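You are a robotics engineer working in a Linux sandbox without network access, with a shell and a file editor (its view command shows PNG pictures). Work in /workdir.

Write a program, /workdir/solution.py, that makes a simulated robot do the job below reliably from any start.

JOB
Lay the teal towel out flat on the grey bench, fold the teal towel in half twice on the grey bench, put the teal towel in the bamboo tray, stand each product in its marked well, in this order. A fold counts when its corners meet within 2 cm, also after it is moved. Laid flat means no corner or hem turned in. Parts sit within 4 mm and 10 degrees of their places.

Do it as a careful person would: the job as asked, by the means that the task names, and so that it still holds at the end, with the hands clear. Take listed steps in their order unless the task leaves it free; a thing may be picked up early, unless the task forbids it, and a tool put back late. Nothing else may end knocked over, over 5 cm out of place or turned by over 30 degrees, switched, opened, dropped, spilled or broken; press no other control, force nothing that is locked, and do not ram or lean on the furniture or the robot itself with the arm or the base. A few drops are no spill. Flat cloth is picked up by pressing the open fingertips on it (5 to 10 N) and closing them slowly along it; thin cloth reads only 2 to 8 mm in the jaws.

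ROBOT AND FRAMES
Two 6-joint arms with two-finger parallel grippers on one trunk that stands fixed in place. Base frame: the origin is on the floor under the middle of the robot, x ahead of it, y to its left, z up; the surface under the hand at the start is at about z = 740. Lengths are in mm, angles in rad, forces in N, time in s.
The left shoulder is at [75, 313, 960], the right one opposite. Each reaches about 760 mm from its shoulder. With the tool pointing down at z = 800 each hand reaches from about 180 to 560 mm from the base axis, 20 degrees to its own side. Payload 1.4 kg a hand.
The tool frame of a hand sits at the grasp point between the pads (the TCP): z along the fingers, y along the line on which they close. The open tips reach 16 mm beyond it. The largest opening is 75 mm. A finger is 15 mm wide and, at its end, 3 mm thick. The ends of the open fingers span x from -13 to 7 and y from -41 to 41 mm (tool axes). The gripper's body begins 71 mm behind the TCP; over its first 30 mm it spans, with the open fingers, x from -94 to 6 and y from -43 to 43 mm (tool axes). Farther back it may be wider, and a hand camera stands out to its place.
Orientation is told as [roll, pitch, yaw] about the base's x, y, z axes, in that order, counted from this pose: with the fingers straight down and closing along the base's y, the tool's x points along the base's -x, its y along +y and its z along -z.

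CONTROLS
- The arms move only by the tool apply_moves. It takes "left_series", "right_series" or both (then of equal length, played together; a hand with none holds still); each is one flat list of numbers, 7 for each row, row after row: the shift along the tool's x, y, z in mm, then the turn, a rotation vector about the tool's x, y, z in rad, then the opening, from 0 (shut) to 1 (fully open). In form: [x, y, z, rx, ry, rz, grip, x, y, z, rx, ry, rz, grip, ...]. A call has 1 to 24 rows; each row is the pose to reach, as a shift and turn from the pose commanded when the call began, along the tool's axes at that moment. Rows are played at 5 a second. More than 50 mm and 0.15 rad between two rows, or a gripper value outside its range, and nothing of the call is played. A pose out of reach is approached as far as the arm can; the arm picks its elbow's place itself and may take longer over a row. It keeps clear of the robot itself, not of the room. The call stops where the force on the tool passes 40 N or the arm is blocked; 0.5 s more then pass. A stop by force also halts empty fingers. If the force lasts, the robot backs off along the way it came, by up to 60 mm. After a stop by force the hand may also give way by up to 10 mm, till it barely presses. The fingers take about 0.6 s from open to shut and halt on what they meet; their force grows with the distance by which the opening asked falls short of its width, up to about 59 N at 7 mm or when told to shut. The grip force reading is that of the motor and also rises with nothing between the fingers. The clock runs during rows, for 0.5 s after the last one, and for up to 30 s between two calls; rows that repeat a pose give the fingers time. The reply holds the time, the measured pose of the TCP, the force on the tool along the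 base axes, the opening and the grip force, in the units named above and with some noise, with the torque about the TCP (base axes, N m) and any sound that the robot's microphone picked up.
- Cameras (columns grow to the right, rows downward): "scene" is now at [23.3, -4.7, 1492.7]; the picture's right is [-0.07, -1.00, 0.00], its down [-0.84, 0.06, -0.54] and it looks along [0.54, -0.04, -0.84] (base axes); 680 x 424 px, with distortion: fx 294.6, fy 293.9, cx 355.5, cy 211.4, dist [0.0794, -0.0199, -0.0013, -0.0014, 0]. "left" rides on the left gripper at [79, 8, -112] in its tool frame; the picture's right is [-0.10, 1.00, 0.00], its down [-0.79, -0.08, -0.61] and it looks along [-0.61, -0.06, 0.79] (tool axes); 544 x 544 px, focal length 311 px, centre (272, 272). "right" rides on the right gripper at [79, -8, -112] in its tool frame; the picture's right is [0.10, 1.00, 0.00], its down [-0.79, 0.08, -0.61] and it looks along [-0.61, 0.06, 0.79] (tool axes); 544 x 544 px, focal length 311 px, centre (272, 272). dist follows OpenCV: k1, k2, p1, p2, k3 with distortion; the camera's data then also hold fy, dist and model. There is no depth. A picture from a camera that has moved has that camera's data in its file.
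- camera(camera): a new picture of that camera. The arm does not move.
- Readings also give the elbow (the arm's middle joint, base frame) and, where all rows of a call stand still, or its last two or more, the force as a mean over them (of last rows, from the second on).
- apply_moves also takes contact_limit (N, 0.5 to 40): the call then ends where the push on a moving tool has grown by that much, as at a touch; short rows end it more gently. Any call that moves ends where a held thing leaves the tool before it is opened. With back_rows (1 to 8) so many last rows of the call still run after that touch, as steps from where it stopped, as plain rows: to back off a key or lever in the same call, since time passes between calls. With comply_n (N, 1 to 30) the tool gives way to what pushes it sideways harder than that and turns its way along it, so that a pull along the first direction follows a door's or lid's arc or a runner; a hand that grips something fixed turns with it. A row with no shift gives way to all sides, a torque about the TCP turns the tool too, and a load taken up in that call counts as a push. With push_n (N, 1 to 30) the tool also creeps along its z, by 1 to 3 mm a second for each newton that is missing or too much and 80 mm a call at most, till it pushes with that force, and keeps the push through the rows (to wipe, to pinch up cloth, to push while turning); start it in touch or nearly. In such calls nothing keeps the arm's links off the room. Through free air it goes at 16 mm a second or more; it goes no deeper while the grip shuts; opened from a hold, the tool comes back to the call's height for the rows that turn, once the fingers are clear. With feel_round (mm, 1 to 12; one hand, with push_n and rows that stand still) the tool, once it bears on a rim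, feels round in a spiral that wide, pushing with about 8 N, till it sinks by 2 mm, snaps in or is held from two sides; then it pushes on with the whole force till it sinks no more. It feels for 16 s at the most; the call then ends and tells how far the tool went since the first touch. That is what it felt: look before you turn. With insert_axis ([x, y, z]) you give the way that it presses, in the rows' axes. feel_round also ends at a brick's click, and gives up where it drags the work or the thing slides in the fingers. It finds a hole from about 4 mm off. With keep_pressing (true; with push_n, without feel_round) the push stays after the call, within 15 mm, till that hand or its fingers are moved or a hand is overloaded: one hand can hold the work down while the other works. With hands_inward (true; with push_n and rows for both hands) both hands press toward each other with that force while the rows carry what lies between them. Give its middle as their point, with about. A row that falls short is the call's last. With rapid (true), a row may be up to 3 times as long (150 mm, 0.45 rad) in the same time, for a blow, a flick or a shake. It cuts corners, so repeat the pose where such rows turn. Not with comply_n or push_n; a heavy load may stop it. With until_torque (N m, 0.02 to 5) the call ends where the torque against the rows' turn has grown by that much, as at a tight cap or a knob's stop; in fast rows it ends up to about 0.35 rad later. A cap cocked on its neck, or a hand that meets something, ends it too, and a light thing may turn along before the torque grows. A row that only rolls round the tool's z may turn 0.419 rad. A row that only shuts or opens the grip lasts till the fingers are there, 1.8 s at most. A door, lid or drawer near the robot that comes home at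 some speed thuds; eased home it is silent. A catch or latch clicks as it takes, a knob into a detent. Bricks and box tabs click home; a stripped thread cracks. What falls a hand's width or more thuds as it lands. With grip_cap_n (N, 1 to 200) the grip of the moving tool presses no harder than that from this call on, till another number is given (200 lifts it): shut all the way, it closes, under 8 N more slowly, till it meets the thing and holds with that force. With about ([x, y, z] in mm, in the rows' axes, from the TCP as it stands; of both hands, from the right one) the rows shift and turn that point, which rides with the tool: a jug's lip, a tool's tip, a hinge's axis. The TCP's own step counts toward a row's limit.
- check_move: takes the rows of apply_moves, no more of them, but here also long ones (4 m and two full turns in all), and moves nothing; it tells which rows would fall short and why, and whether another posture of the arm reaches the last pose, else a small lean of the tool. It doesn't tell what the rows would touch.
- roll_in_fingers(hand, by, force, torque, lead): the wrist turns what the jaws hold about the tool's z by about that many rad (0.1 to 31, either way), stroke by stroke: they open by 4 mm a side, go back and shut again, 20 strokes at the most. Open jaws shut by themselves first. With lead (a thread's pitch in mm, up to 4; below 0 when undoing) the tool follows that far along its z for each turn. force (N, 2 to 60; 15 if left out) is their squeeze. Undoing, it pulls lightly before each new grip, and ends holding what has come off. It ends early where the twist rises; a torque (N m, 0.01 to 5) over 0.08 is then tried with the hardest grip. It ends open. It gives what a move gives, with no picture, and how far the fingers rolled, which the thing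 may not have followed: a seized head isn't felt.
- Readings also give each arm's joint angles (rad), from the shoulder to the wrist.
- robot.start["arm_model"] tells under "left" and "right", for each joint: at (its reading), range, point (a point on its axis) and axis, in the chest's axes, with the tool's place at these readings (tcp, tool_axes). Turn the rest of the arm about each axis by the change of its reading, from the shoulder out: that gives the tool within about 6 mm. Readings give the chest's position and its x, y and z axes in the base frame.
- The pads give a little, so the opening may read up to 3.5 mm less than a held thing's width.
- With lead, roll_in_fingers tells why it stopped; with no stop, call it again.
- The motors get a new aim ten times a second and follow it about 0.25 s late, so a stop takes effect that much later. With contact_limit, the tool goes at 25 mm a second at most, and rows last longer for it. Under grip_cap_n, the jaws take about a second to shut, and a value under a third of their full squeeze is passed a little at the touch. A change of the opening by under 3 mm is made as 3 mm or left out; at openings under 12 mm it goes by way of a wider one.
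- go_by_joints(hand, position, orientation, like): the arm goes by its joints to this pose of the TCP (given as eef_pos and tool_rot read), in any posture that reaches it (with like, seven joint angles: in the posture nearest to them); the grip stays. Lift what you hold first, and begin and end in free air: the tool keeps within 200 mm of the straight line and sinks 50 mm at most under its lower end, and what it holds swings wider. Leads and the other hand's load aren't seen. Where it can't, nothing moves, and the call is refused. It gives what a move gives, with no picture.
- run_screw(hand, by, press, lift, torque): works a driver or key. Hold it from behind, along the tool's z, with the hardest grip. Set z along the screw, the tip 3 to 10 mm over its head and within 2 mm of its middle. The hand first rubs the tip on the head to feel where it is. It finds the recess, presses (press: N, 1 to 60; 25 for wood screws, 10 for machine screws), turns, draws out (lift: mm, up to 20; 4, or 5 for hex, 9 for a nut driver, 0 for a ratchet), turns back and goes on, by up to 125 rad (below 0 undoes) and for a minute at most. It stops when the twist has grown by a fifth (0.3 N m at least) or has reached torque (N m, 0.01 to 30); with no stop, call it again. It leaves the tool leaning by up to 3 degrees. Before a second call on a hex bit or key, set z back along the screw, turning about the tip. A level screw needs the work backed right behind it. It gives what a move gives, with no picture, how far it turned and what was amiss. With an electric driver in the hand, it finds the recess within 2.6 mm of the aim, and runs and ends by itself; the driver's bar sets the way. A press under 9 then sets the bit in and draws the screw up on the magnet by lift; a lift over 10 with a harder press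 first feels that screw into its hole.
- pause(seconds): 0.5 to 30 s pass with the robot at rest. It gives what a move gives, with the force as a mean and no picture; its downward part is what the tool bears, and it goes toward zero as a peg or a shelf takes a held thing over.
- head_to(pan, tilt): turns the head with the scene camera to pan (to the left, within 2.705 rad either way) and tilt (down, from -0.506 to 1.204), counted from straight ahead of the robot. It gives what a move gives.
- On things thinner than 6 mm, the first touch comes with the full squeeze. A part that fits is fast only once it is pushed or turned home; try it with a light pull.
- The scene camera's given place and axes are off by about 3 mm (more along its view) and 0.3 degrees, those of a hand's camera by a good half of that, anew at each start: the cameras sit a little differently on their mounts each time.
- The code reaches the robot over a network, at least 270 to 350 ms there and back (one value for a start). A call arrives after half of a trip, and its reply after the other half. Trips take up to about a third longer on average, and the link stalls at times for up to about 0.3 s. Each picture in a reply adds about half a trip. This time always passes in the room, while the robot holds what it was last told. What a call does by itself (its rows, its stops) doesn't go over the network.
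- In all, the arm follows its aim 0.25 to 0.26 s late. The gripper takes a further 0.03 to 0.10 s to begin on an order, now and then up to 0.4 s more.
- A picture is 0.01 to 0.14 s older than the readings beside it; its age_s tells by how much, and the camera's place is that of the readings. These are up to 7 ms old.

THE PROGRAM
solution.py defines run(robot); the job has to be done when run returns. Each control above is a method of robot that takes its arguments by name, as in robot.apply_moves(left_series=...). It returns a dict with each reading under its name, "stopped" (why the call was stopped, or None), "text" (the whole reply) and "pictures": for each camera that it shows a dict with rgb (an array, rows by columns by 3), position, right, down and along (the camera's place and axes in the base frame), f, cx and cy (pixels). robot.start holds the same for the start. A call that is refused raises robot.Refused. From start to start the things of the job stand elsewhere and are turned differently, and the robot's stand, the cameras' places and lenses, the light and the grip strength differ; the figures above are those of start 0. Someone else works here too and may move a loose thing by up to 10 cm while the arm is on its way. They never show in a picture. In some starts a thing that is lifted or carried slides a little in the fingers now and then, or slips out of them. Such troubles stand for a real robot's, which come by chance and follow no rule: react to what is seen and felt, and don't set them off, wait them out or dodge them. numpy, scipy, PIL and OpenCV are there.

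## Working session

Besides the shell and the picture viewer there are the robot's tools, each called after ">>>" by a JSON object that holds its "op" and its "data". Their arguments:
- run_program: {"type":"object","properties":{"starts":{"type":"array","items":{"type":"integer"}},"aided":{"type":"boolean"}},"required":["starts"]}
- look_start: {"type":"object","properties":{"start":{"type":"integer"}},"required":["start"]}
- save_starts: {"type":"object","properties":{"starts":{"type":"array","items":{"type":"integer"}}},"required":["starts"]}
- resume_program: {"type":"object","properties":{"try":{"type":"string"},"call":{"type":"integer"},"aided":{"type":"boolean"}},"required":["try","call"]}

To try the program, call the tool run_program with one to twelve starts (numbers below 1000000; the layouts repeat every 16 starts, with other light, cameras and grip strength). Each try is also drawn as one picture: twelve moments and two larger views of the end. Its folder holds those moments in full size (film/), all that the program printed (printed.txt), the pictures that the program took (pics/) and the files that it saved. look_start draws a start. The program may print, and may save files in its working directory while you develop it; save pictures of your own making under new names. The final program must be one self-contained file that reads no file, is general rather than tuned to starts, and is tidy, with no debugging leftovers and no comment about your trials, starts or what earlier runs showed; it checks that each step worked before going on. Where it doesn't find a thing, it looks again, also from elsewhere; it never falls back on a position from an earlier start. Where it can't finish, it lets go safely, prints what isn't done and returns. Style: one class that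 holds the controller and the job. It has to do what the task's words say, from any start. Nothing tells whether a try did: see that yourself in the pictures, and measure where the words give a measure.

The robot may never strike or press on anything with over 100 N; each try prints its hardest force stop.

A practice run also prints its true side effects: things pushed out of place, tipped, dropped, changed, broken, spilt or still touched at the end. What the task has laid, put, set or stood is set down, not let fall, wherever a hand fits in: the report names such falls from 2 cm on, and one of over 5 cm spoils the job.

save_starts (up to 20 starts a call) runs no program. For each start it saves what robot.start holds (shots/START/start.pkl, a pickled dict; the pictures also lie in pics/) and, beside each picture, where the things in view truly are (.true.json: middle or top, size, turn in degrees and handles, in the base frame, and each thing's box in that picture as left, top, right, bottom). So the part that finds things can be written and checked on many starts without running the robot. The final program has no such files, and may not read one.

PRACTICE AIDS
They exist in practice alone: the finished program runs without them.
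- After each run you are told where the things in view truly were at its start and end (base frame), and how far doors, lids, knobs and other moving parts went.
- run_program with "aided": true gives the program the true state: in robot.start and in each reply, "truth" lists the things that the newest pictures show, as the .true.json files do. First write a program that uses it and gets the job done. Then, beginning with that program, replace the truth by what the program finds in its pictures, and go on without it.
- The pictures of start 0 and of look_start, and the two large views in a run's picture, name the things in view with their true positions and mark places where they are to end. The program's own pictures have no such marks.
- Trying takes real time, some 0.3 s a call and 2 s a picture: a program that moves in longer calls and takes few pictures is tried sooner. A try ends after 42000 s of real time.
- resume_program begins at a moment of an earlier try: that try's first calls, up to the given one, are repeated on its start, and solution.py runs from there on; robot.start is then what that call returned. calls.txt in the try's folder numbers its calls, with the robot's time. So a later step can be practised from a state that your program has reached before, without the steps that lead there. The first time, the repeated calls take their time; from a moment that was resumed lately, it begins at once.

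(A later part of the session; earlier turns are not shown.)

```bash
cd /workdir; cat src/b_arm.py; cat src/h_job.py
```

```text
class Unfinished(Exception):
    """A step of the job can't be completed."""


class Job:
    """The controller of the two arms and the job that it does."""

    def __init__(self, robot):
        self.robot = robot
        self.reading = robot.start
        self.errors = {hand: np.zeros(10) for hand in HANDS}  # of the joints' readings, see arm_joints
        self.mounts = {camera: np.zeros(6) for camera in HANDS + ("scene",)}
        self.sent = {hand: self.read_pose(hand) for hand in HANDS}  # the commanded poses, in the readings' terms
        self.opening = {hand: OPEN for hand in HANDS}
        self.things = {}    # name: (x, y, yaw)
        self.products = {}  # name: middle and axis, as last seen
        self.stood = set()  # the products that are in their wells
        self.head = robot.start["head pan, tilt"]
        self.taken_at = None  # where the left hand can set down the product that it holds
        self.trails = 0     # how often the towel has been trailed over the bench
        self.lane = 0.0     # y of the middle of the free strip of bench in front of the robot

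    # -------------------------------------------------------------- poses

    def read_pose(self, hand):
        angles = self.reading[hand + "_tool_rot"]
        return np.array(self.reading[hand + "_eef_pos"]), Rotation.from_euler("xyz", angles).as_matrix() @ TOOL_DOWN

    def true_pose(self, hand, p, R):
        """Where the tool truly is when it reads as (p, R)."""
        pivots, axes, shares, _ = arm_joints(hand, p, R)
        for pivot, twist in zip(pivots[::-1], turn(axes * (shares @ self.errors[hand])[:, None])[::-1]):
            p, R = pivot + twist @ (p - pivot), twist @ R
        return p, R

    def as_read(self, hand, p, R):
        """How the tool reads when it truly is at (p, R)."""
        read_p, read_R = p, R
        for _ in range(4):
            true_p, true_R = self.true_pose(hand, read_p, read_R)
            read_p, read_R = read_p + p - true_p, turn(rotvec(R @ true_R.T @ read_R))
        return read_p, read_R

    def pose(self, hand):
        return self.true_pose(hand, *self.read_pose(hand))

    def aim(self, hand, shift=(0, 0, 0)):
        """The commanded pose, shifted."""
        p, R = self.true_pose(hand, *self.sent[hand])
        return p + shift, R

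    def tips(self, hand):
        p, R = self.pose(hand)
        return p + TIP * R[:, 2]

    def gap(self, hand):
        return self.reading[hand + "_finger_gap"]

    def room(self, hand, p, R):
        """How well a pose keeps clear of the joint limits, the robot's deck and the bench; below zero it doesn't."""
        balls, radii = BALLS[:, :3] @ R.T + p, BALLS[:, 3]
        deck = np.maximum(balls[:, 0] - DECK[0], balls[:, 2] - DECK[1]) - radii
        return min(arm_joints(hand, *self.as_read(hand, p, R))[3], deck.min() / 2, (balls[:, 2] - radii - BENCH).min())

    def apart(self, poses):
        """How far the wrists keep from each other with the hands at these poses, or else where they are."""
        a, b = (wrist_balls(hand, *self.as_read(hand, *poses.get(hand, self.aim(hand)))) for hand in HANDS)
        return (np.linalg.norm(a[:, None, :3] - b[:, :3], axis=2) - a[:, 3:] - b[:, 3]).min()

    def eased(self, hand, tips, R):
        """The pose with the fingertips at tips and, of the orientations near R that have room, the nearest."""
        out = bearing(np.asarray(tips) - arm_base(hand))
        best = (-np.inf, None)
        for twist, lean in sorted(product((0, 6, -6, 12, -12, 20, -20), (0, 7, -7, 14, -14, 21, 28, 36, 45)),
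                                  key=np.linalg.norm):
            pose = by_tips(tips, leaning(turn(np.radians(twist) * UP) @ R, out, lean))
            room = self.room(hand, *pose)
            if room > 3:
                return pose
            best = max(best, (room, pose), key=lambda option: option[0])
        return best[1]

    def station(self, spots):
        """Poses for the hands' (fingertips, orientation): eased, and leaning inwards if the wrists would meet."""
        for lean in range(0, 36, 5):
            middle = np.mean([tips for tips, _ in spots.values()], 0)
            poses = {hand: self.eased(hand, tips, leaning(R, bearing(middle - tips), lean))
                     for hand, (tips, R) in spots.items()}
            if len(poses) == 1 or self.apart(poses) > 35:
                break
        return poses

    # -------------------------------------------------------------- moving

    def play(self, rows, **options):
        """Play each hand's rows of (position, rotation, opening in mm). Tells whether they all ran."""
        for first in range(0, len(next(iter(rows.values()))), 24):
            series = {}
            for hand, own in rows.items():
                origin, frame = self.sent[hand]
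                numbers = series[hand + "_series"] = []
                for p, R, self.opening[hand] in own[first:first + 24]:
                    p, R = self.sent[hand] = self.as_read(hand, p, R)
                    numbers += np.r_[(p - origin) @ frame, rotvec(frame.T @ R), self.opening[hand] / OPEN].tolist()
            self.reading = self.robot.apply_moves(**series, **options)
            ran = not self.reading["stopped"] and "out of reach" not in self.reading["text"]
            if not ran or "push_n" in options:
                self.sent.update({hand: self.read_pose(hand) for hand in rows})
            if not ran:
                return False
        return True

    def move(self, paths, step=40, opening=None, rest=1, **options):
        """Move the hands together, each through its list of poses, in rows of at most step mm."""
        rows = {hand: [self.aim(hand)] for hand in paths}
        for poses in zip(*paths.values()):
            legs = {hand: (*rows[hand][-1], p - rows[hand][-1][0], rotvec(R @ rows[hand][-1][1].T))
                    for hand, (p, R) in zip(paths, poses)}
            count = 1 + int(max(max(np.linalg.norm(shift) / step, np.linalg.norm(twist) / 0.13)
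                                for _, _, shift, twist in legs.values()))
            for hand, (p, R, shift, twist) in legs.items():
                rows[hand] += [(p + shift * i / count, turn(twist * i / count) @ R) for i in range(1, count + 1)]
        return self.play({hand: [(*pose, self.opening[hand] if opening is None else opening)
                                 for pose in own[1:] + own[-1:] * rest] for hand, own in rows.items()}, **options)

    def shift(self, hands, by, **options):
        return self.move({hand: [self.aim(hand, by)] for hand in hands}, **options)

    def carry(self, stations, **options):
        """Move through stations, each the (fingertips, orientation) of every hand that moves."""
        poses = [self.station(spots) for spots in stations]
        return self.move({hand: [pose[hand] for pose in poses] for hand in poses[0]}, **options)

    def travel(self, poses, **options):
        """Take the hands to these poses by a way that passes over everything on the bench. Where the arms are
        stopped, they back away from the robot and from each other and try again."""
        for _ in range(3):
            stations = [{} for _ in range(6)]
            for hand, (p, R) in poses.items():
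                start, start_R = self.aim(hand)
                start, end = start + TIP * start_R[:, 2], p + TIP * R[:, 2]
                middle_R = halfway(start_R, R)
                if np.linalg.norm(rotvec(R @ start_R.T)) > 2:  # the short way round may pass the wrist's stop
                    middle_R = facing(bearing((start + end) / 2 - arm_base(hand)), 20)
                turns = start_R, halfway(start_R, middle_R), middle_R, halfway(middle_R, R), R
                for station, tips, own_R in zip(stations, np.linspace(start, end, 5), turns):
                    station[hand] = at_height(tips, max(tips[2], SAFE - TIP)), own_R
                stations[-1][hand] = end, R
            self.carry(stations, **options)
            off = max(np.linalg.norm(self.tips(hand) - tips) for hand, (tips, _) in stations[-1].items())
            if 12 < off < 35:
                self.sent.update({hand: self.read_pose(hand) for hand in poses})
                self.carry(stations[-1:], **options)
            if off < 35:
                return True
            for hand in poses:
                ahead = np.clip(340 - self.pose(hand)[0][0], -30, 45)
                self.shift([hand], (ahead, 15 * SIDE[hand], 25), step=15)
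        return False

    def park(self, hands=HANDS):
        """Move the hands out of the scene camera's view of the bench."""
        places = {hand: np.array([260, 470 * SIDE[hand], 960]) for hand in hands}
        poses = {hand: (p, facing()) for hand, p in places.items() if np.linalg.norm(self.pose(hand)[0] - p) > 20}
        if poses:
            self.travel(poses, step=46)


    # -------------------------------------------------------------- the job

    def folded(self, view, layers):
        """The towel's corners, if its outline is that of a towel that lies in so many layers; else None."""
        quad, sides, area = self.towel_quad(view, layers)
        self.robot.tw(layers, quad, sides, area)
        wanted, slack = ((152, 152, 305, 305), 32) if layers == 2 else ((153,) * 4, 42)
        return quad if 0.88 < area * layers < 1.16 and abs(np.sort(sides) - wanted).max() < slack else None

    def corner_gap(self, quad, index, layers, floor=BENCH):
        """Look straight down on a corner of the folded towel, and tell how far apart its layers' corners lie."""
        quad = quad * (1, 1, 0) + (floor + 5 + 3 * layers) * UP
        out = bearing(quad[index] - arm_base("right"))
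        poses = [self.viewpoint("right", quad[index], 180, yaw - out, -10) for yaw in (0, -45, 90, 45, -90)]
        self.travel({"right": max(poses, key=lambda pose: min(self.room("right", *pose), 6))}, opening=OPEN)
        spread = self.corner_spread(self.look("right"), quad, index)
        # A flap that overhangs hides the lowest corner, but it makes the stack longer.
        hidden = 2 * np.linalg.norm(quad[index] - quad[index - 1]) - spread - (TOWEL - 23) if layers == 4 else 0
        self.robot.gap(index, quad[0, 2], spread * (1 - 0.04 * layers), hidden)
        return max(spread * (1 - 0.04 * layers), hidden)  # the layers' thickness makes them look farther apart

    def fold_twice(self, quad, limit):
        """Fold the flat towel, turn the strip so that it points ahead, and fold it again, while all goes well."""
        self.fold(quad, 1)
        view = self.overlook()
        strip, wooden = self.folded(view, 2), self.wooden(view)
        if strip is None:
            return
        if self.corner_gap(strip, 3, 2) > limit + 10 or self.corner_gap(strip, 0, 2) > limit + 2:
            return self.unfold(strip, 2)
        goal = np.array([354, self.lane - 55, strip[0, 2]])
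        pivot = max((goal + (5, y, 0) for y in range(68, 35, -4)),  # where the strip has room to turn
                    key=lambda point: np.linalg.norm(wooden - point, axis=1).min(initial=188))
        for tries in range(5):
            ahead = strip[1] + strip[2] - strip[0] - strip[3]
            crosswise = np.linalg.norm(ahead) < 1.5 * TOWEL
            angle = -bearing(ahead) - 90 * crosswise
            if abs(angle) > 8 + 3 * tries or np.linalg.norm(strip.mean(0) - goal) > 20 + 3 * tries:
                self.slide(strip.mean(0) + UP, goal, angle, pivot if crosswise else None)
            else:
                self.fold(strip, 2)
            strip = self.folded(self.overlook(), 2)
            if strip is None:
                return

    def tidy(self, limit):
        """Stroke the twice folded towel if its loose corners need it, and open it again if they don't meet then.
        Tells whether they do."""
        for enough in (15, np.inf):
            stack = self.folded(self.overlook(), 4)
            if stack is None:
                return False
            gap = self.corner_gap(stack, 3, 4)
            if not enough < gap < 45:
                break
            self.stroke_stack(stack)
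        if gap > limit:
            self.unfold(stack, 4)
        return gap <= limit

    def stow(self, limit):
        """Turn the stack's second crease to the tray, and put the stack in. Gives how far apart its corners lie
        there, infinitely far if it didn't get there. If that is over the limit, the towel is spread out again."""
        loose = 135  # the bearing of the loose corners from the stack's middle
        slides = 0
        for _ in range(7):
            stack = self.folded(self.survey(["tray"]), 4)
            if stack is None:
                break
            stack = np.roll(stack, 2 - (stack @ heading(loose)).argmax(), 0)
            middle, (x, y, yaw) = at_height(stack.mean(0), BENCH + 17), self.things["tray"]
            if abs(relative(self.things["tray"], stack)[:, :2]).max() < 122:
                gap = self.corner_gap(stack, 2, 4, TRAY_FLOOR)
                if gap > limit:
                    self.spread((at_height(stack[2], TRAY_FLOOR + 20), bearing(stack[0] - stack[2]), 10), stacked=True)
                return gap
            if abs(middle[1] - self.lane) > 130:
                break
            beside = x - (self.lane - y) * np.tan(np.radians(squared(yaw)))
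            goal = np.array([np.clip(beside, 330, 430), self.lane, middle[2]])
            loose = 45 + 0.7 * squared(yaw)
            angle = wrapped(loose - 45 - bearing(stack[1] + stack[2] - stack[0] - stack[3]))
            if abs(angle) > 10 + 3 * slides or np.linalg.norm(middle - goal) > 25 + 6 * slides:
                slides += 1
                self.slide(middle, goal, angle)
            else:
                self.put_in_tray(stack)
        return np.inf

    def do_towel(self):
        """Lay the towel flat, fold it twice and put it in the tray; where that goes wrong, open it and begin anew.
        Tells whether its corners meet."""
        for attempt in range(ATTEMPTS):
            limit = NEAT if attempt < ATTEMPTS - 2 and self.reading["clock"] < PATIENCE else 2 * NEAT
            self.lane = self.find_lane(self.survey(["tray"]))
            self.fold_twice(self.lay_flat(), limit)
            gap = self.stow(limit) if self.tidy(limit) else np.inf
            if gap <= limit:
                return gap <= NEAT
            self.robot.again()
        raise Unfinished("the towel isn't folded and in the tray")

    def stop_safely(self):
        """Set down what the hands hold, and take them away."""
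        if self.taken_at is not None:
            self.set_down(self.taken_at)
        self.lay_down([{hand: (at_height(self.tips(hand), CLOTH + 10), self.aim(hand)[1])
                        for hand in HANDS if self.holds(hand)}])

    def run(self):
        left_to_do = ["fold the towel and put it in the tray", "stand the products in their wells"]
        try:
            self.calibrate()
            neat = self.do_towel()
            left_to_do[:1] = [] if neat else ["make the towel's corners meet within 2 cm"]
            self.stand_products()
            left_to_do.pop()
            self.park()
        except (Unfinished, self.robot.Refused) as trouble:
            print("Stopped:", trouble)
            with suppress(self.robot.Refused):
                self.stop_safely()
        print("Not done: " + "; ".join(left_to_do) if left_to_do else "Done.")
```

```bash
cd /workdir; head -c 29000 src/e_cloth.py
```

```text
    # -------------------------------------------------------------- handling the towel

    def wooden(self, view):
        """Points on the wooden things near the robot: the tray, and the board that the goods stand on."""
        grid = ground(200, 565, -500, 450, BENCH + 8, 2)
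        red, _, blue = np.moveaxis(sample(view["rgb"], project(view, grid)), -1, 0)
        return grid[cv2.morphologyEx((red > 1.5 * blue + 0.1).astype("u1"), cv2.MORPH_OPEN, np.ones((3, 3))) > 0]

    def find_lane(self, view):
        """The middle of the free strip of bench between the tray and the goods."""
        right = placed(self.things["tray"], [(x, y, 0) for x in (-120, 120) for y in (-120, 120)])[:, 1].max()
        left = min((y for _, y, _ in self.wooden(view) if y > right + 100), default=450)
        margin = min(175, (left - right) / 2)
        return np.clip(-60, right + margin, left - margin)

    def free_spot(self, point):
        """Whether the fingers can pinch at a point and keep clear of the tray's rim, the caddy and the goods."""
        tray, caddy = (abs(relative(self.things[name], point)[:2]) for name in ("tray", "caddy"))
        return abs(tray.max() - 120) > 32 and (caddy - (100, 65)).max() > 32 and point[1] < self.lane + 165

    def pinch_pose(self, hand, point, yaw):
        """The tool's orientation for a pinch at a point, as upright as there is room for; None if there is none."""
        def room(tilt):
            poses = [by_tips(point + lift * UP, facing(yaw, tilt)) for lift in (-10, 70)]
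            return min(min(self.room(hand, *pose), self.apart({hand: pose}) / 2) for pose in poses)

        best = max(range(-30, 41, 10), key=lambda tilt: min(room(tilt), 10) - abs(tilt) / 10)
        return facing(yaw, best) if room(best) > 2 else None

    def press(self, spots, opening, depth=14):
        """Set the fingertips down on the cloth, each hand at its (point, rotation), and press with some 8 N."""
        self.move({hand: [by_tips(p + 14 * UP, R)] for hand, (p, R) in spots.items()}, opening=opening)
        self.move({hand: [by_tips(p + at_height(p - self.tips(hand), -depth), R)] for hand, (p, R) in spots.items()},
                  step=8)

    def pinch(self, spots, opening, depth=14, sweeps=None):
        """Press the open fingers on the cloth and close them slowly along it. With a sweep (direction, roll) the
        leading finger stays where it is, and the hand rolls on so that the other one keeps down on the bench."""
        self.press(spots, opening, depth)
        pressed = {hand: self.aim(hand) for hand in spots}

        def row(hand, index, gap):
            p, R = pressed[hand]
            direction, roll = sweeps[hand] if sweeps else (np.zeros(3), 0)
            closed = (opening - max(gap, 6)) / 2
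            share = min(1, (opening / max(gap, 6) - 1) / (opening / 20 - 1))
            tips = p + TIP * R[:, 2] + closed * direction - 0.6 * (index % 2) * UP
            return *by_tips(tips, leaning(R, bearing(direction), share * roll)), gap

        for _ in range(4):
            if self.play({hand: [row(hand, i, gap) for i, gap in enumerate(
                    [*np.linspace(self.opening[hand], min(13, self.opening[hand]), 13)[1:], 0, 0])] for hand in spots}):
                break
            self.opening.update({hand: self.gap(hand) * (self.gap(hand) > 13) for hand in spots})
            self.move({hand: [row(hand, 0, self.gap(hand))[:2]] for hand in spots}, step=8)

    def holds(self, hand):
        return self.opening[hand] == 0 and self.gap(hand) > 0.5

    def set_opening(self, hands, opening):
        self.play({hand: [(*self.aim(hand), opening)] for hand in hands})

    def rise(self, hands, by=50):
        """Lift the hands, also where a first call ends because the fingers turn out to be empty."""
        tops = [{hand: (self.tips(hand) + by * UP, self.aim(hand)[1]) for hand in hands}]
        return self.carry(tops, step=25, rest=0) or self.carry(tops, step=25, rest=0)

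    def drape(self, stations, **options):
        """Carry the cloth through stations. Tells whether the hands got there and still hold it."""
        return self.carry(stations, **options) and all(self.holds(hand) for hand in stations[0])

    def let_go(self, hands=HANDS, opening=45):
        self.set_opening(hands, opening)
        self.rise(hands, 60)
        self.park(hands)

    def take_corner(self, hand, corner, grips):
        """Pinch a corner, seen as (point, inward bearing, merit), and lift it a little. Gives the twist of the grip
        that held, or None."""
        point, inward, merit = corner
        for inset, aside, twist, opening in grips:
            def spot():
                place = point + inset * heading(inward) - aside * SIDE[hand] * heading(inward + 90)
                return place, self.pinch_pose(hand, place, inward + twist * SIDE[hand])

            place, R = spot()
            if R is None:
                continue
            if self.pose(hand)[0][2] < 830:
                self.move({hand: [by_tips(place + 75 * UP, R)]}, opening=OPEN)
            elif not self.travel({hand: by_tips(place + 75 * UP, R)}, opening=OPEN):
                return None
            near = [c for c in self.towel_corners(self.look(hand), point[2])
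                    if np.linalg.norm(c[0] - point) < 25 and abs(wrapped(c[1] - inward)) < 30]
            if near:
                point, inward, _ = near[0]
            elif merit > 10:
                return None
            place, better = spot()
            self.pinch({hand: (place, R if better is None else better)}, opening)
            self.rise([hand], 45)
            if self.holds(hand):
                return twist
        return None

    def trail(self):
        """Draw the towel out over the lane by the right hand, so that it fans out from there. Except for the first
        time it hangs from the hand before, each time turned and let down differently. Tells if it is still held."""
        lane = self.lane * heading(90)
        way = [(lane + (300, -110, 845), facing(38)), (lane + (305, -169, 795), facing(60, 25))]
        if self.trails:
            down = [(480, -25, 940, 25), (420, -130, 835, 10)]
            if self.trails % 3 == 0:
                down = [(400, 45, 940, 20), (305, -30, 835, 5)]
            way = [(at_height(self.tips("right"), 940), self.aim("right")[1])]
            R = facing(self.trails * 53 % 130 - 35)
            for *place, lean in [(450, 10, 1040, 40), (505, 65, 1130, 50), (500, 60, 1050, 42), *down,
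                                 (300, -150, 775, 0)]:
                way.append((lane + place, leaning(R, bearing(lane + place - arm_base("right")), lean)))
        self.trails += 1
        return self.drape([{"right": spot} for spot in way], step=30)

    def next_corner(self, corners, least):
        """Of these corners the one that looks most like the other end of a hem that leads to the right hand, if it
        scores enough."""
        def score(corner):
            hem = (self.tips("right") - corner[0])[:2]
            return (corner[2] - 0.8 * abs(abs(wrapped(corner[1] - bearing(hem))) - 39)
                    - 0.4 * max(0, abs(np.linalg.norm(hem) - 235) - 15))

        return max((corner for corner in corners if score(corner) > least), key=score, default=None)

    def pinchable(self, view):
        """The towel's corners that lie clear of other things."""
        return [corner for corner in self.towel_corners(view) if self.free_spot(corner[0] + 26 * heading(corner[1]))]

    def spread(self, first, stacked=False):
        """Take the towel by this corner, trail it till the next corner lies free, and hang it out by the two. Tells
        whether the towel was taken up at all."""
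        flip = 180 * (abs(wrapped(first[1] - 35)) > 100)
        grips = [(17, 0, flip, 36), (24, 0, flip, 42), (33, 0, flip, 50), (40, 0, flip, 62)]
        twists = {"right": flip if stacked and self.take_top("right", first, flip)
                  else self.take_corner("right", first, grips[not self.trails:])}
        self.robot.held(first)
        for tries in range(6 * self.holds("right")):
            if not self.trail():
                break
            corners = self.pinchable(self.look("scene"))
            second = self.next_corner(corners, -6 - 3 * tries)
            self.robot.hung(second)
            if second:
                flip = 180 * (abs(wrapped(second[1] + 35)) > 100)
                grips = [(30, 12, 45, 44), (30, 12, 45, 48), (33, 0, 0, 54)] if not flip else [(26, 0, 180, 44)] * 2
                twists["left"] = self.take_corner("left", second, grips)
                self.robot.held(second)
                span = np.clip(np.linalg.norm(self.tips("left") - self.tips("right")) - 6, 210, 290)
                if twists["left"] is not None and self.hang_out(twists, span):
                    return True
                self.let_go(["left"])
            elif any(merit > 22 for _, _, merit in corners) and (tries > 2 or first[2] < 10 or self.gap("right") > 6):
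                break
        self.give_up()
        return twists["right"] is not None

    def give_up(self):
        """Lay what the hands hold of the towel down in the lane."""
        self.lay_down([{hand: (np.array([300, self.lane + 115 * SIDE[hand], 752]), self.aim(hand)[1])
                        for hand in HANDS if self.holds(hand)}])

    def take_top(self, hand, corner, twist):
        """Pinch only the top layer at a corner of the folded towel. Tells whether the hand holds it."""
        opening = 34 if corner[0][2] > BENCH + 18 else 38
        for _ in range(4):
            self.take_corner(hand, corner, [(42, 0, twist, opening)])
            self.robot.top(hand, opening)
            if not self.holds(hand):
                opening += 6
            elif self.gap(hand) < 5.8:
                return True
            else:
                self.shift([hand], -36 * UP, step=12)
                self.set_opening([hand], opening + 6)
                self.rise([hand], 36)
                opening -= 7
        return False

    def unfold(self, quad, layers):
        """Open a towel that isn't folded well: take the two corners that lie uppermost, and hang it out by them."""
        ahead = bearing(quad[1] + quad[2] - quad[0] - quad[3])
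        if layers == 2:
            held = self.take_top("right", (at_height(quad[0], BENCH + 10), ahead + 45, 0), 45)
        else:
            aside = at_height(quad[:2].mean(0), BENCH + 75), leaning(facing(ahead), 90, 28)
            held = (self.take_top("right", (at_height(quad[3], BENCH + 20), ahead - 45, 0), -45)
                    and self.drape([{"right": aside}], step=20))
        if not (held and self.take_top("left", (at_height(quad[3], BENCH + 5 + 2.5 * layers), ahead - 45, 0), 45)
                and self.hang_out(dict.fromkeys(HANDS, 45), 245)):
            self.give_up()

    def hang_out(self, twists, span):
        """Lift the towel by the two corners that the hands hold, and lay it down flat. Tells whether the grips held."""
        def hem(x, z, reach):
            return {hand: (np.array([x, self.lane + span / 2 * SIDE[hand], z]),
                           leaning(leaning(facing((twists[hand] % 180 * 0.9 - 52) * SIDE[hand]), -90 * SIDE[hand], 17),
                                   0, reach)) for hand in HANDS}

        self.carry([hem(330, 880, 10), hem(450, 1025, 25), hem(530, 1045, 38)], step=30)
        if self.holds("right") and not self.holds("left"):
            return False
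        self.lay_down([hem(440, 890, 20), hem(325, 778, 5), hem(275, 757, -5), hem(250, 753, -12), hem(250, 741, -12)])
        return True

    def lay_down(self, stations):
        """Lay the hanging towel down along stations, also if one hand has lost it, and let go."""
        if stations[0] and not self.carry(stations, step=20):
            self.carry(stations[len(stations) > 1:], step=20)
        self.let_go()

    def free_hem(self, corners, far):
        """The right and the left end of a hem that lies free across the lane, on the far or the near side, or None."""
        for right, left in permutations([corner for corner in corners if corner[2] > 0], 2):
            hem = left[0] - right[0]
            offs = wrapped((np.array([right[1], left[1]]) - bearing(hem)) * (1 if far else -1) - (45, 135))
            if 265 < np.linalg.norm(hem) < 335 and abs(bearing(hem) - 90) < 40 and abs(offs).max() < 25:
                return right[0], left[0]
        return None

    def redrape(self, right, left, far):
        """Lift the towel by its far or its near corners till it hangs free, and lay it down again. The way down
        starts at a shallow slope, so that the lower hem trails and isn't tucked under."""
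        across = unit(left - right)
        along = np.cross(UP, across) * (1 if far else -1)
        holding = self.take_edge({"right": (right, along, across), "left": (left, along, -across)}, 1)
        if holding is None:
            return self.let_go()
        half = (TOWEL - sum(inset for inset, _ in holding.values())) / 2 - 6
        if far:
            way = [(450, 850, 0), (330, 1045, 0), (212, 1050, -10), (285, 1000, -5), (505, 775, 0), (525, 751, 0)]
        else:
            way = [(320, 850, 10), (470, 1045, 35), (595, 1050, 55), (520, 1000, 45), (300, 775, 10), (280, 751, 0)]
        stations = [{hand: (np.array([x, self.lane + half * SIDE[hand], z]), leaning(facing(-90 * SIDE[hand]), 0, lean))
                     for hand in HANDS} for x, z, lean in way]
        self.carry(stations[:3], step=30, rest=5)
        self.lay_down(stations[3:])

    def smooth(self, quad):
        """Draw the two near corners towards the robot and apart, with the shut fingers pressing on them."""
        spots = {hand: (corner + 28 * unit(quad.mean(0) - corner), SMOOTHING[hand])
                 for hand, corner in (("right", quad[0]), ("left", quad[3]))}
        if self.travel({hand: by_tips(p + 50 * UP, R) for hand, (p, R) in spots.items()}, opening=0):
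            self.press(spots, 0, 12)
            self.move({hand: [by_tips((232, self.lane + 141 * SIDE[hand], CLOTH - 13), SMOOTHING[hand])]
                       for hand in HANDS}, step=10)
            self.rise(HANDS, 60)

    def stroke(self, hand, way, R, pin):
        """Stroke the cloth along a way with one hand, while the other holds it down at a (point, rotation)."""
        other = HANDS[hand == "left"]
        poses = self.station({other: (pin[0] + 40 * UP, pin[1]), hand: (way[0] + 30 * UP, R)})
        if self.travel(poses, opening=24):
            self.press({other: (pin[0], self.eased(other, *pin)[1])}, 24, 22)
            self.carry([{hand: (p, R)} for p in way], step=8)
            self.rise(HANDS, 50)

    def stroke_corner(self, quad, index):
        """Stroke the near or the far hem out towards one of its corners, and over it."""
        hand, other = HANDS if index > 1 else HANDS[::-1]
        corner, end = quad[index], quad[3 - index]
        along, inward = unit(end - corner), unit(quad[index ^ 1] - corner)
        way = [np.maximum(at_height(corner + back * along + 10 * inward, CLOTH + z), (232, -np.inf, 0))
               for back, z in ((68, 12), (60, -7), (-8, -7), (-14, 15))]
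        self.stroke(hand, way, SMOOTHING[hand], (end + 35 * along + 25 * inward, SMOOTHING[other]))

    def towel_middle(self, view):
        """The point deepest inside the towel's outline where it can be pinched."""
        outline = self.towel_outline(view)[0]
        spots = ((outline[::40] + outline[::40, None]) / 2).reshape(-1, 3)
        return max(spots, key=lambda spot: cv2.pointPolygonTest(outline[:, :2].astype("f4"), tuple(spot[:2]), True)
                   - 99 * (not self.free_spot(spot)))

    def flatness(self, view):
        """Whether the towel lies open in the lane, with whole sides and sharp corners, and its worst corner."""
        quad, sides, area = self.towel_quad(view)
        corners = self.towel_corners(view)
        marks = np.minimum([max((merit - 8 for point, _, merit in corners if np.linalg.norm(point - end) < 15),
                                default=-20) for end in quad], sides[[3, 1, 1, 3]] - 296)
        in_lane = (abs(quad[[0, 3], :2] - [(220, self.lane - 157), (220, self.lane + 157)]) < 35).all()
        return area > 0.955 and sides.min() > 296 and marks.min() > 0 and in_lane, marks.argmin()

    def lay_flat(self):
        """Get the towel to lie flat in the lane. Gives its corners."""
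        touches = lifts = misses = 0
        for _ in range(50):
            view = self.overlook()
            quad, sides, area = self.towel_quad(view)
            self.robot.p('FLAT', round(area, 3), sides.round(), quad[[0, 3], :2].round().tolist())
            flat, worst = self.flatness(view)
            if flat:
                return quad
            touches += 1
            if area > 0.72 and touches == 1 or area > 0.96 and touches == 3:
                self.smooth(quad)
                continue
            if area > 0.94 and touches == 2:
                self.robot.p('BRUSH', worst)
                self.stroke_corner(quad, worst)
                continue
            touches = 0
            corners = self.pinchable(view)
            hems = [(*ends, far) for far in (True, False) if (ends := self.free_hem(corners, far))]
            if hems and area > 0.5 and lifts < 3:
                self.redrape(*hems[lifts % len(hems)])
                lifts += 1
            else:
                corners.sort(key=lambda corner: abs(wrapped(corner[1] - 10)) / (12 + 9 * self.trails) - corner[2])
                corners = corners[:3] + [(self.towel_middle(view), 30, 0)]
                misses = 0 if self.spread(corners[misses % len(corners)]) else misses + 1
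                lifts = 0
        raise Unfinished("the towel won't lie flat")

    def peel(self, along, across):
        """Raise the crease of a stack. The right hand leans back as it goes, so that the layers don't slide."""
        tips, R = self.tips("right"), facing(bearing(across))
        self.carry([{"right": (tips + ahead * along + lift * UP, leaning(R, bearing(along), lean))}
                    for ahead, lift, lean in ((3, 8, 25), (8, 22, -12))], step=12)

    def take_edge(self, grips, layers):
        """Pinch and raise corners that lie in so many layers; a grip is (corner, along, across), two directions into
        the cloth, and the fingers close along the first. Gives each hand's way across and its tilt, or None."""
        back, across_by, opening, roll, more_roll, least_tilt, least_gap = PINCHES[layers]
        holding = {}

        def sweep(hand, p, R):
            along = grips[hand][1]
            tips = p + TIP * R[:, 2] + opening / 2 * along
            return along, next((angle for angle in range(more_roll, 0, -2)
                                if self.room(hand, *by_tips(tips, leaning(R, bearing(along), angle))) > 1), 0)

        def spot(hand, height):
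            corner, along, across = grips[hand]
            point = at_height(corner + back * along + across_by * across, BENCH + 4.5 * layers)
            point[0] = max(point[0], NEAREST)
            for tilt in range(least_tilt, 41, 5):
                R = leaning(facing(bearing(across), tilt), bearing(along), roll)
                if self.room(hand, *by_tips(point, R)) > 3:
                    break
            return point + height * UP, R

        if not self.travel(self.station({hand: spot(hand, 60) for hand in grips}), opening=OPEN):
            return None
        for _ in range(3):
            empty = [hand for hand in grips if hand not in holding]
            for hand in empty:
                corner, along, across = grips[hand]
                grips[hand] = self.towel_end(self.look(hand), corner, -along, across, 4.5 * layers), along, across
                if grips[hand][0] is None:
                    return None
            poses = self.station({hand: spot(hand, 0) for hand in grips})
            poses = {hand: poses[hand] for hand in empty}
            self.pinch({hand: (p + TIP * R[:, 2], R) for hand, (p, R) in poses.items()}, opening,
                       14 + 4 * (layers == 4), {hand: sweep(hand, *pose) for hand, pose in poses.items()})
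            taken = {hand: ((self.tips(hand) - grips[hand][0]) @ grips[hand][2],
                            np.degrees(np.arcsin(poses[hand][1][:, 2] @ grips[hand][2]))) for hand in empty}
            if layers == 4:
                self.peel(*grips["right"][1:])
            else:
                self.rise(empty, 28)
            holding.update({hand: taken[hand] for hand in empty if self.holds(hand) and self.gap(hand) > least_gap})
            if len(holding) == len(grips):
                return holding
            empty = [hand for hand in empty if hand not in holding]
            for hand in filter(self.holds, empty):  # too few layers: lay them back
                self.move({hand: [(poses[hand][0] + 4 * UP, poses[hand][1])]}, step=10)
                self.set_opening([hand], opening)
                self.rise([hand], 28)
            self.shift(empty, 30 * UP, opening=OPEN)
            back, opening, roll = back + 2, min(OPEN, opening + 6), roll + 3
        return None

    def fold(self, quad, layers):
        """Fold the far edge onto the near one."""
        along = unit(quad[0] + quad[3] - quad[1] - quad[2])
        across = {hand: SIDE[hand] * np.cross(UP, along) for hand in HANDS}
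        holding = self.take_edge({"right": (quad[1], along, across["right"]),
                                  "left": (quad[2], along, across["left"])}, layers)
        if holding is None:
            return self.let_go()
        x, y, _ = quad[[0, 3]].mean(0)  # the rising hands draw the towel off the robot and to the middle of the lane
        drawn = np.array([max(0, 280 - x), np.clip(self.lane + 5 - y, -15, 15) * (layers == 1), 0])
        ends = {"right": quad[0] + drawn, "left": quad[3] + drawn}
        span = np.linalg.norm(self.tips("left") - self.tips("right"))

        def station(before, height, trail):
            tips = {hand: at_height(ends[hand] - (short + before) * along + (holding[hand][0] + inwards) * across[hand],
                                    BENCH + 7 * layers + height) for hand, (short, inwards, _) in FOLDS[layers].items()}
            strain = max(0, np.linalg.norm(tips["left"] - tips["right"]) - span - 4)
            return {hand: (tips[hand] + strain / 2 * across[hand],
                           leaning(facing(bearing(across[hand]), holding[hand][1]), bearing(-along), trail))
                    for hand in HANDS}

        # The way down is steep, so that the flap doesn't drag the towel along, and ends with the hem lying flat.
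        for way in ([(200, 80, 0), (178, 152, 0), (135, 122, 0), (95, 94, 0), (60, 70, 0)], [(25, 40, 20)],
                    [(11, 22, 35), (0, 9 if layers == 1 else 4, 40)]):
            if not self.drape([station(*place) for place in way], step=12):
                self.carry([station(25, 40, 20), station(0, 12, 30)], step=12)
                break
            seen = {hand: self.towel_end(self.look(hand), ends[hand], along, across[hand], 4.5 * layers)
                    for hand in HANDS}
            moved = {hand: corner - ends[hand] for hand, corner in seen.items() if corner is not None}
            for hand in HANDS:
                ends[hand] = ends[hand] + moved.get(hand, sum(moved.values()))
                if hand in moved: self.robot.p('W', hand, ends[hand], None, (self.tips(hand) - ends[hand]).round(), np.round(holding[hand]))
        lack = {hand: FOLDS[layers][hand][2] - (self.pose(hand)[0] - self.aim(hand)[0])[2] for hand in HANDS}
        if max(lack.values()) > 2:
            self.move({hand: [self.aim(hand, -np.clip(1.2 * lack[hand], 0, 10) * UP)] for hand in HANDS}, step=4)
        aside = {hand: self.aim(hand)[1][:, 1] * np.sign(self.aim(hand)[1][2, 1]) for hand in HANDS}
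        self.play({hand: [(*self.aim(hand, (gap - 5) / 2 * aside[hand]), gap) for gap in (12, 20, 28, 36, 44, 44)]
                   for hand in HANDS})
        self.carry([station(-4, 27, 34), station(-18, 42, 26), station(-18, 90, 10)], step=10)

    def slide(self, middle, goal, angle, via=None):
        """Press the open fingers on the middle of the folded towel, turn it by an angle and slide it to a goal; it
        may do the first of the turn at another point. The hand goes a little farther, as the arm and the cloth give."""
        stops = [middle, goal] if via is None else [middle, via, via, goal]
        stops[-1] = goal + unit(goal - stops[-2]) * min(12, np.linalg.norm(goal - stops[-2]))
        angle += np.clip(angle / 2, -13, 13)
        R = facing(35 - angle / 2)
        if self.travel(self.station({"right": (middle + 45 * UP, R)}), opening=OPEN):
            self.press({"right": (middle, R)}, OPEN, 9)
            z = self.aim("right")[0][2] - TIP
            self.carry([{"right": (at_height(stop, z), turn(np.radians(share * angle) * UP) @ R)}
                        for stop, share in zip(stops[1:], (1,) if via is None else (0, 0.55, 1))], step=12)
            self.rise(["right"], 60)

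    def stroke_stack(self, quad):
        """Hold the stack down where its creases meet and stroke its top layer out towards the loose corners."""
        out, side = unit(quad[3] - quad[2]), unit(quad[3] - quad[0])
        middle = at_height(quad.mean(0), BENCH + 20)
        way = [at_height(middle + ahead * out + aside * side, BENCH + z)
               for ahead, aside, z in ((0, 36, 30), (5, 38, 13), (76, 56, 13), (100, 62, 30))]
        self.stroke("left", way, leaning(facing(-30), bearing(-2 * out - side), 25),
                    (middle - 44 * (out + side), leaning(facing(45), bearing(out + side), 20)))

    def put_in_tray(self, quad):
        """Take the stack by the middle of its second crease, which faces the tray, and draw it over the rim."""
        along, across = unit(quad[3] - quad[0]), unit(quad[1] - quad[0])
        holding = self.take_edge({"right": (quad[0], along, across)}, 4)
        if holding:
            tray = self.things["tray"]
            yaw = squared(tray[2])
            middle = at_height(tray, 0) + (holding["right"][0] - TOWEL / 4) * heading(yaw)
            way = [(at_height(self.tips("right"), 790), leaning(facing(bearing(across)), bearing(along), -12))]
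            way += [(middle + back * heading(yaw + 90) + z * UP, leaning(facing(yaw), yaw + 90, lean))
                    for back, z, lean in ((110, 820, -12), (-35, 805, -12), (-55, 775, -12), (-51, 767, 20))]
            self.drape([{"right": spot} for spot in way], step=12)
        self.let_go(["right"], 55)
```

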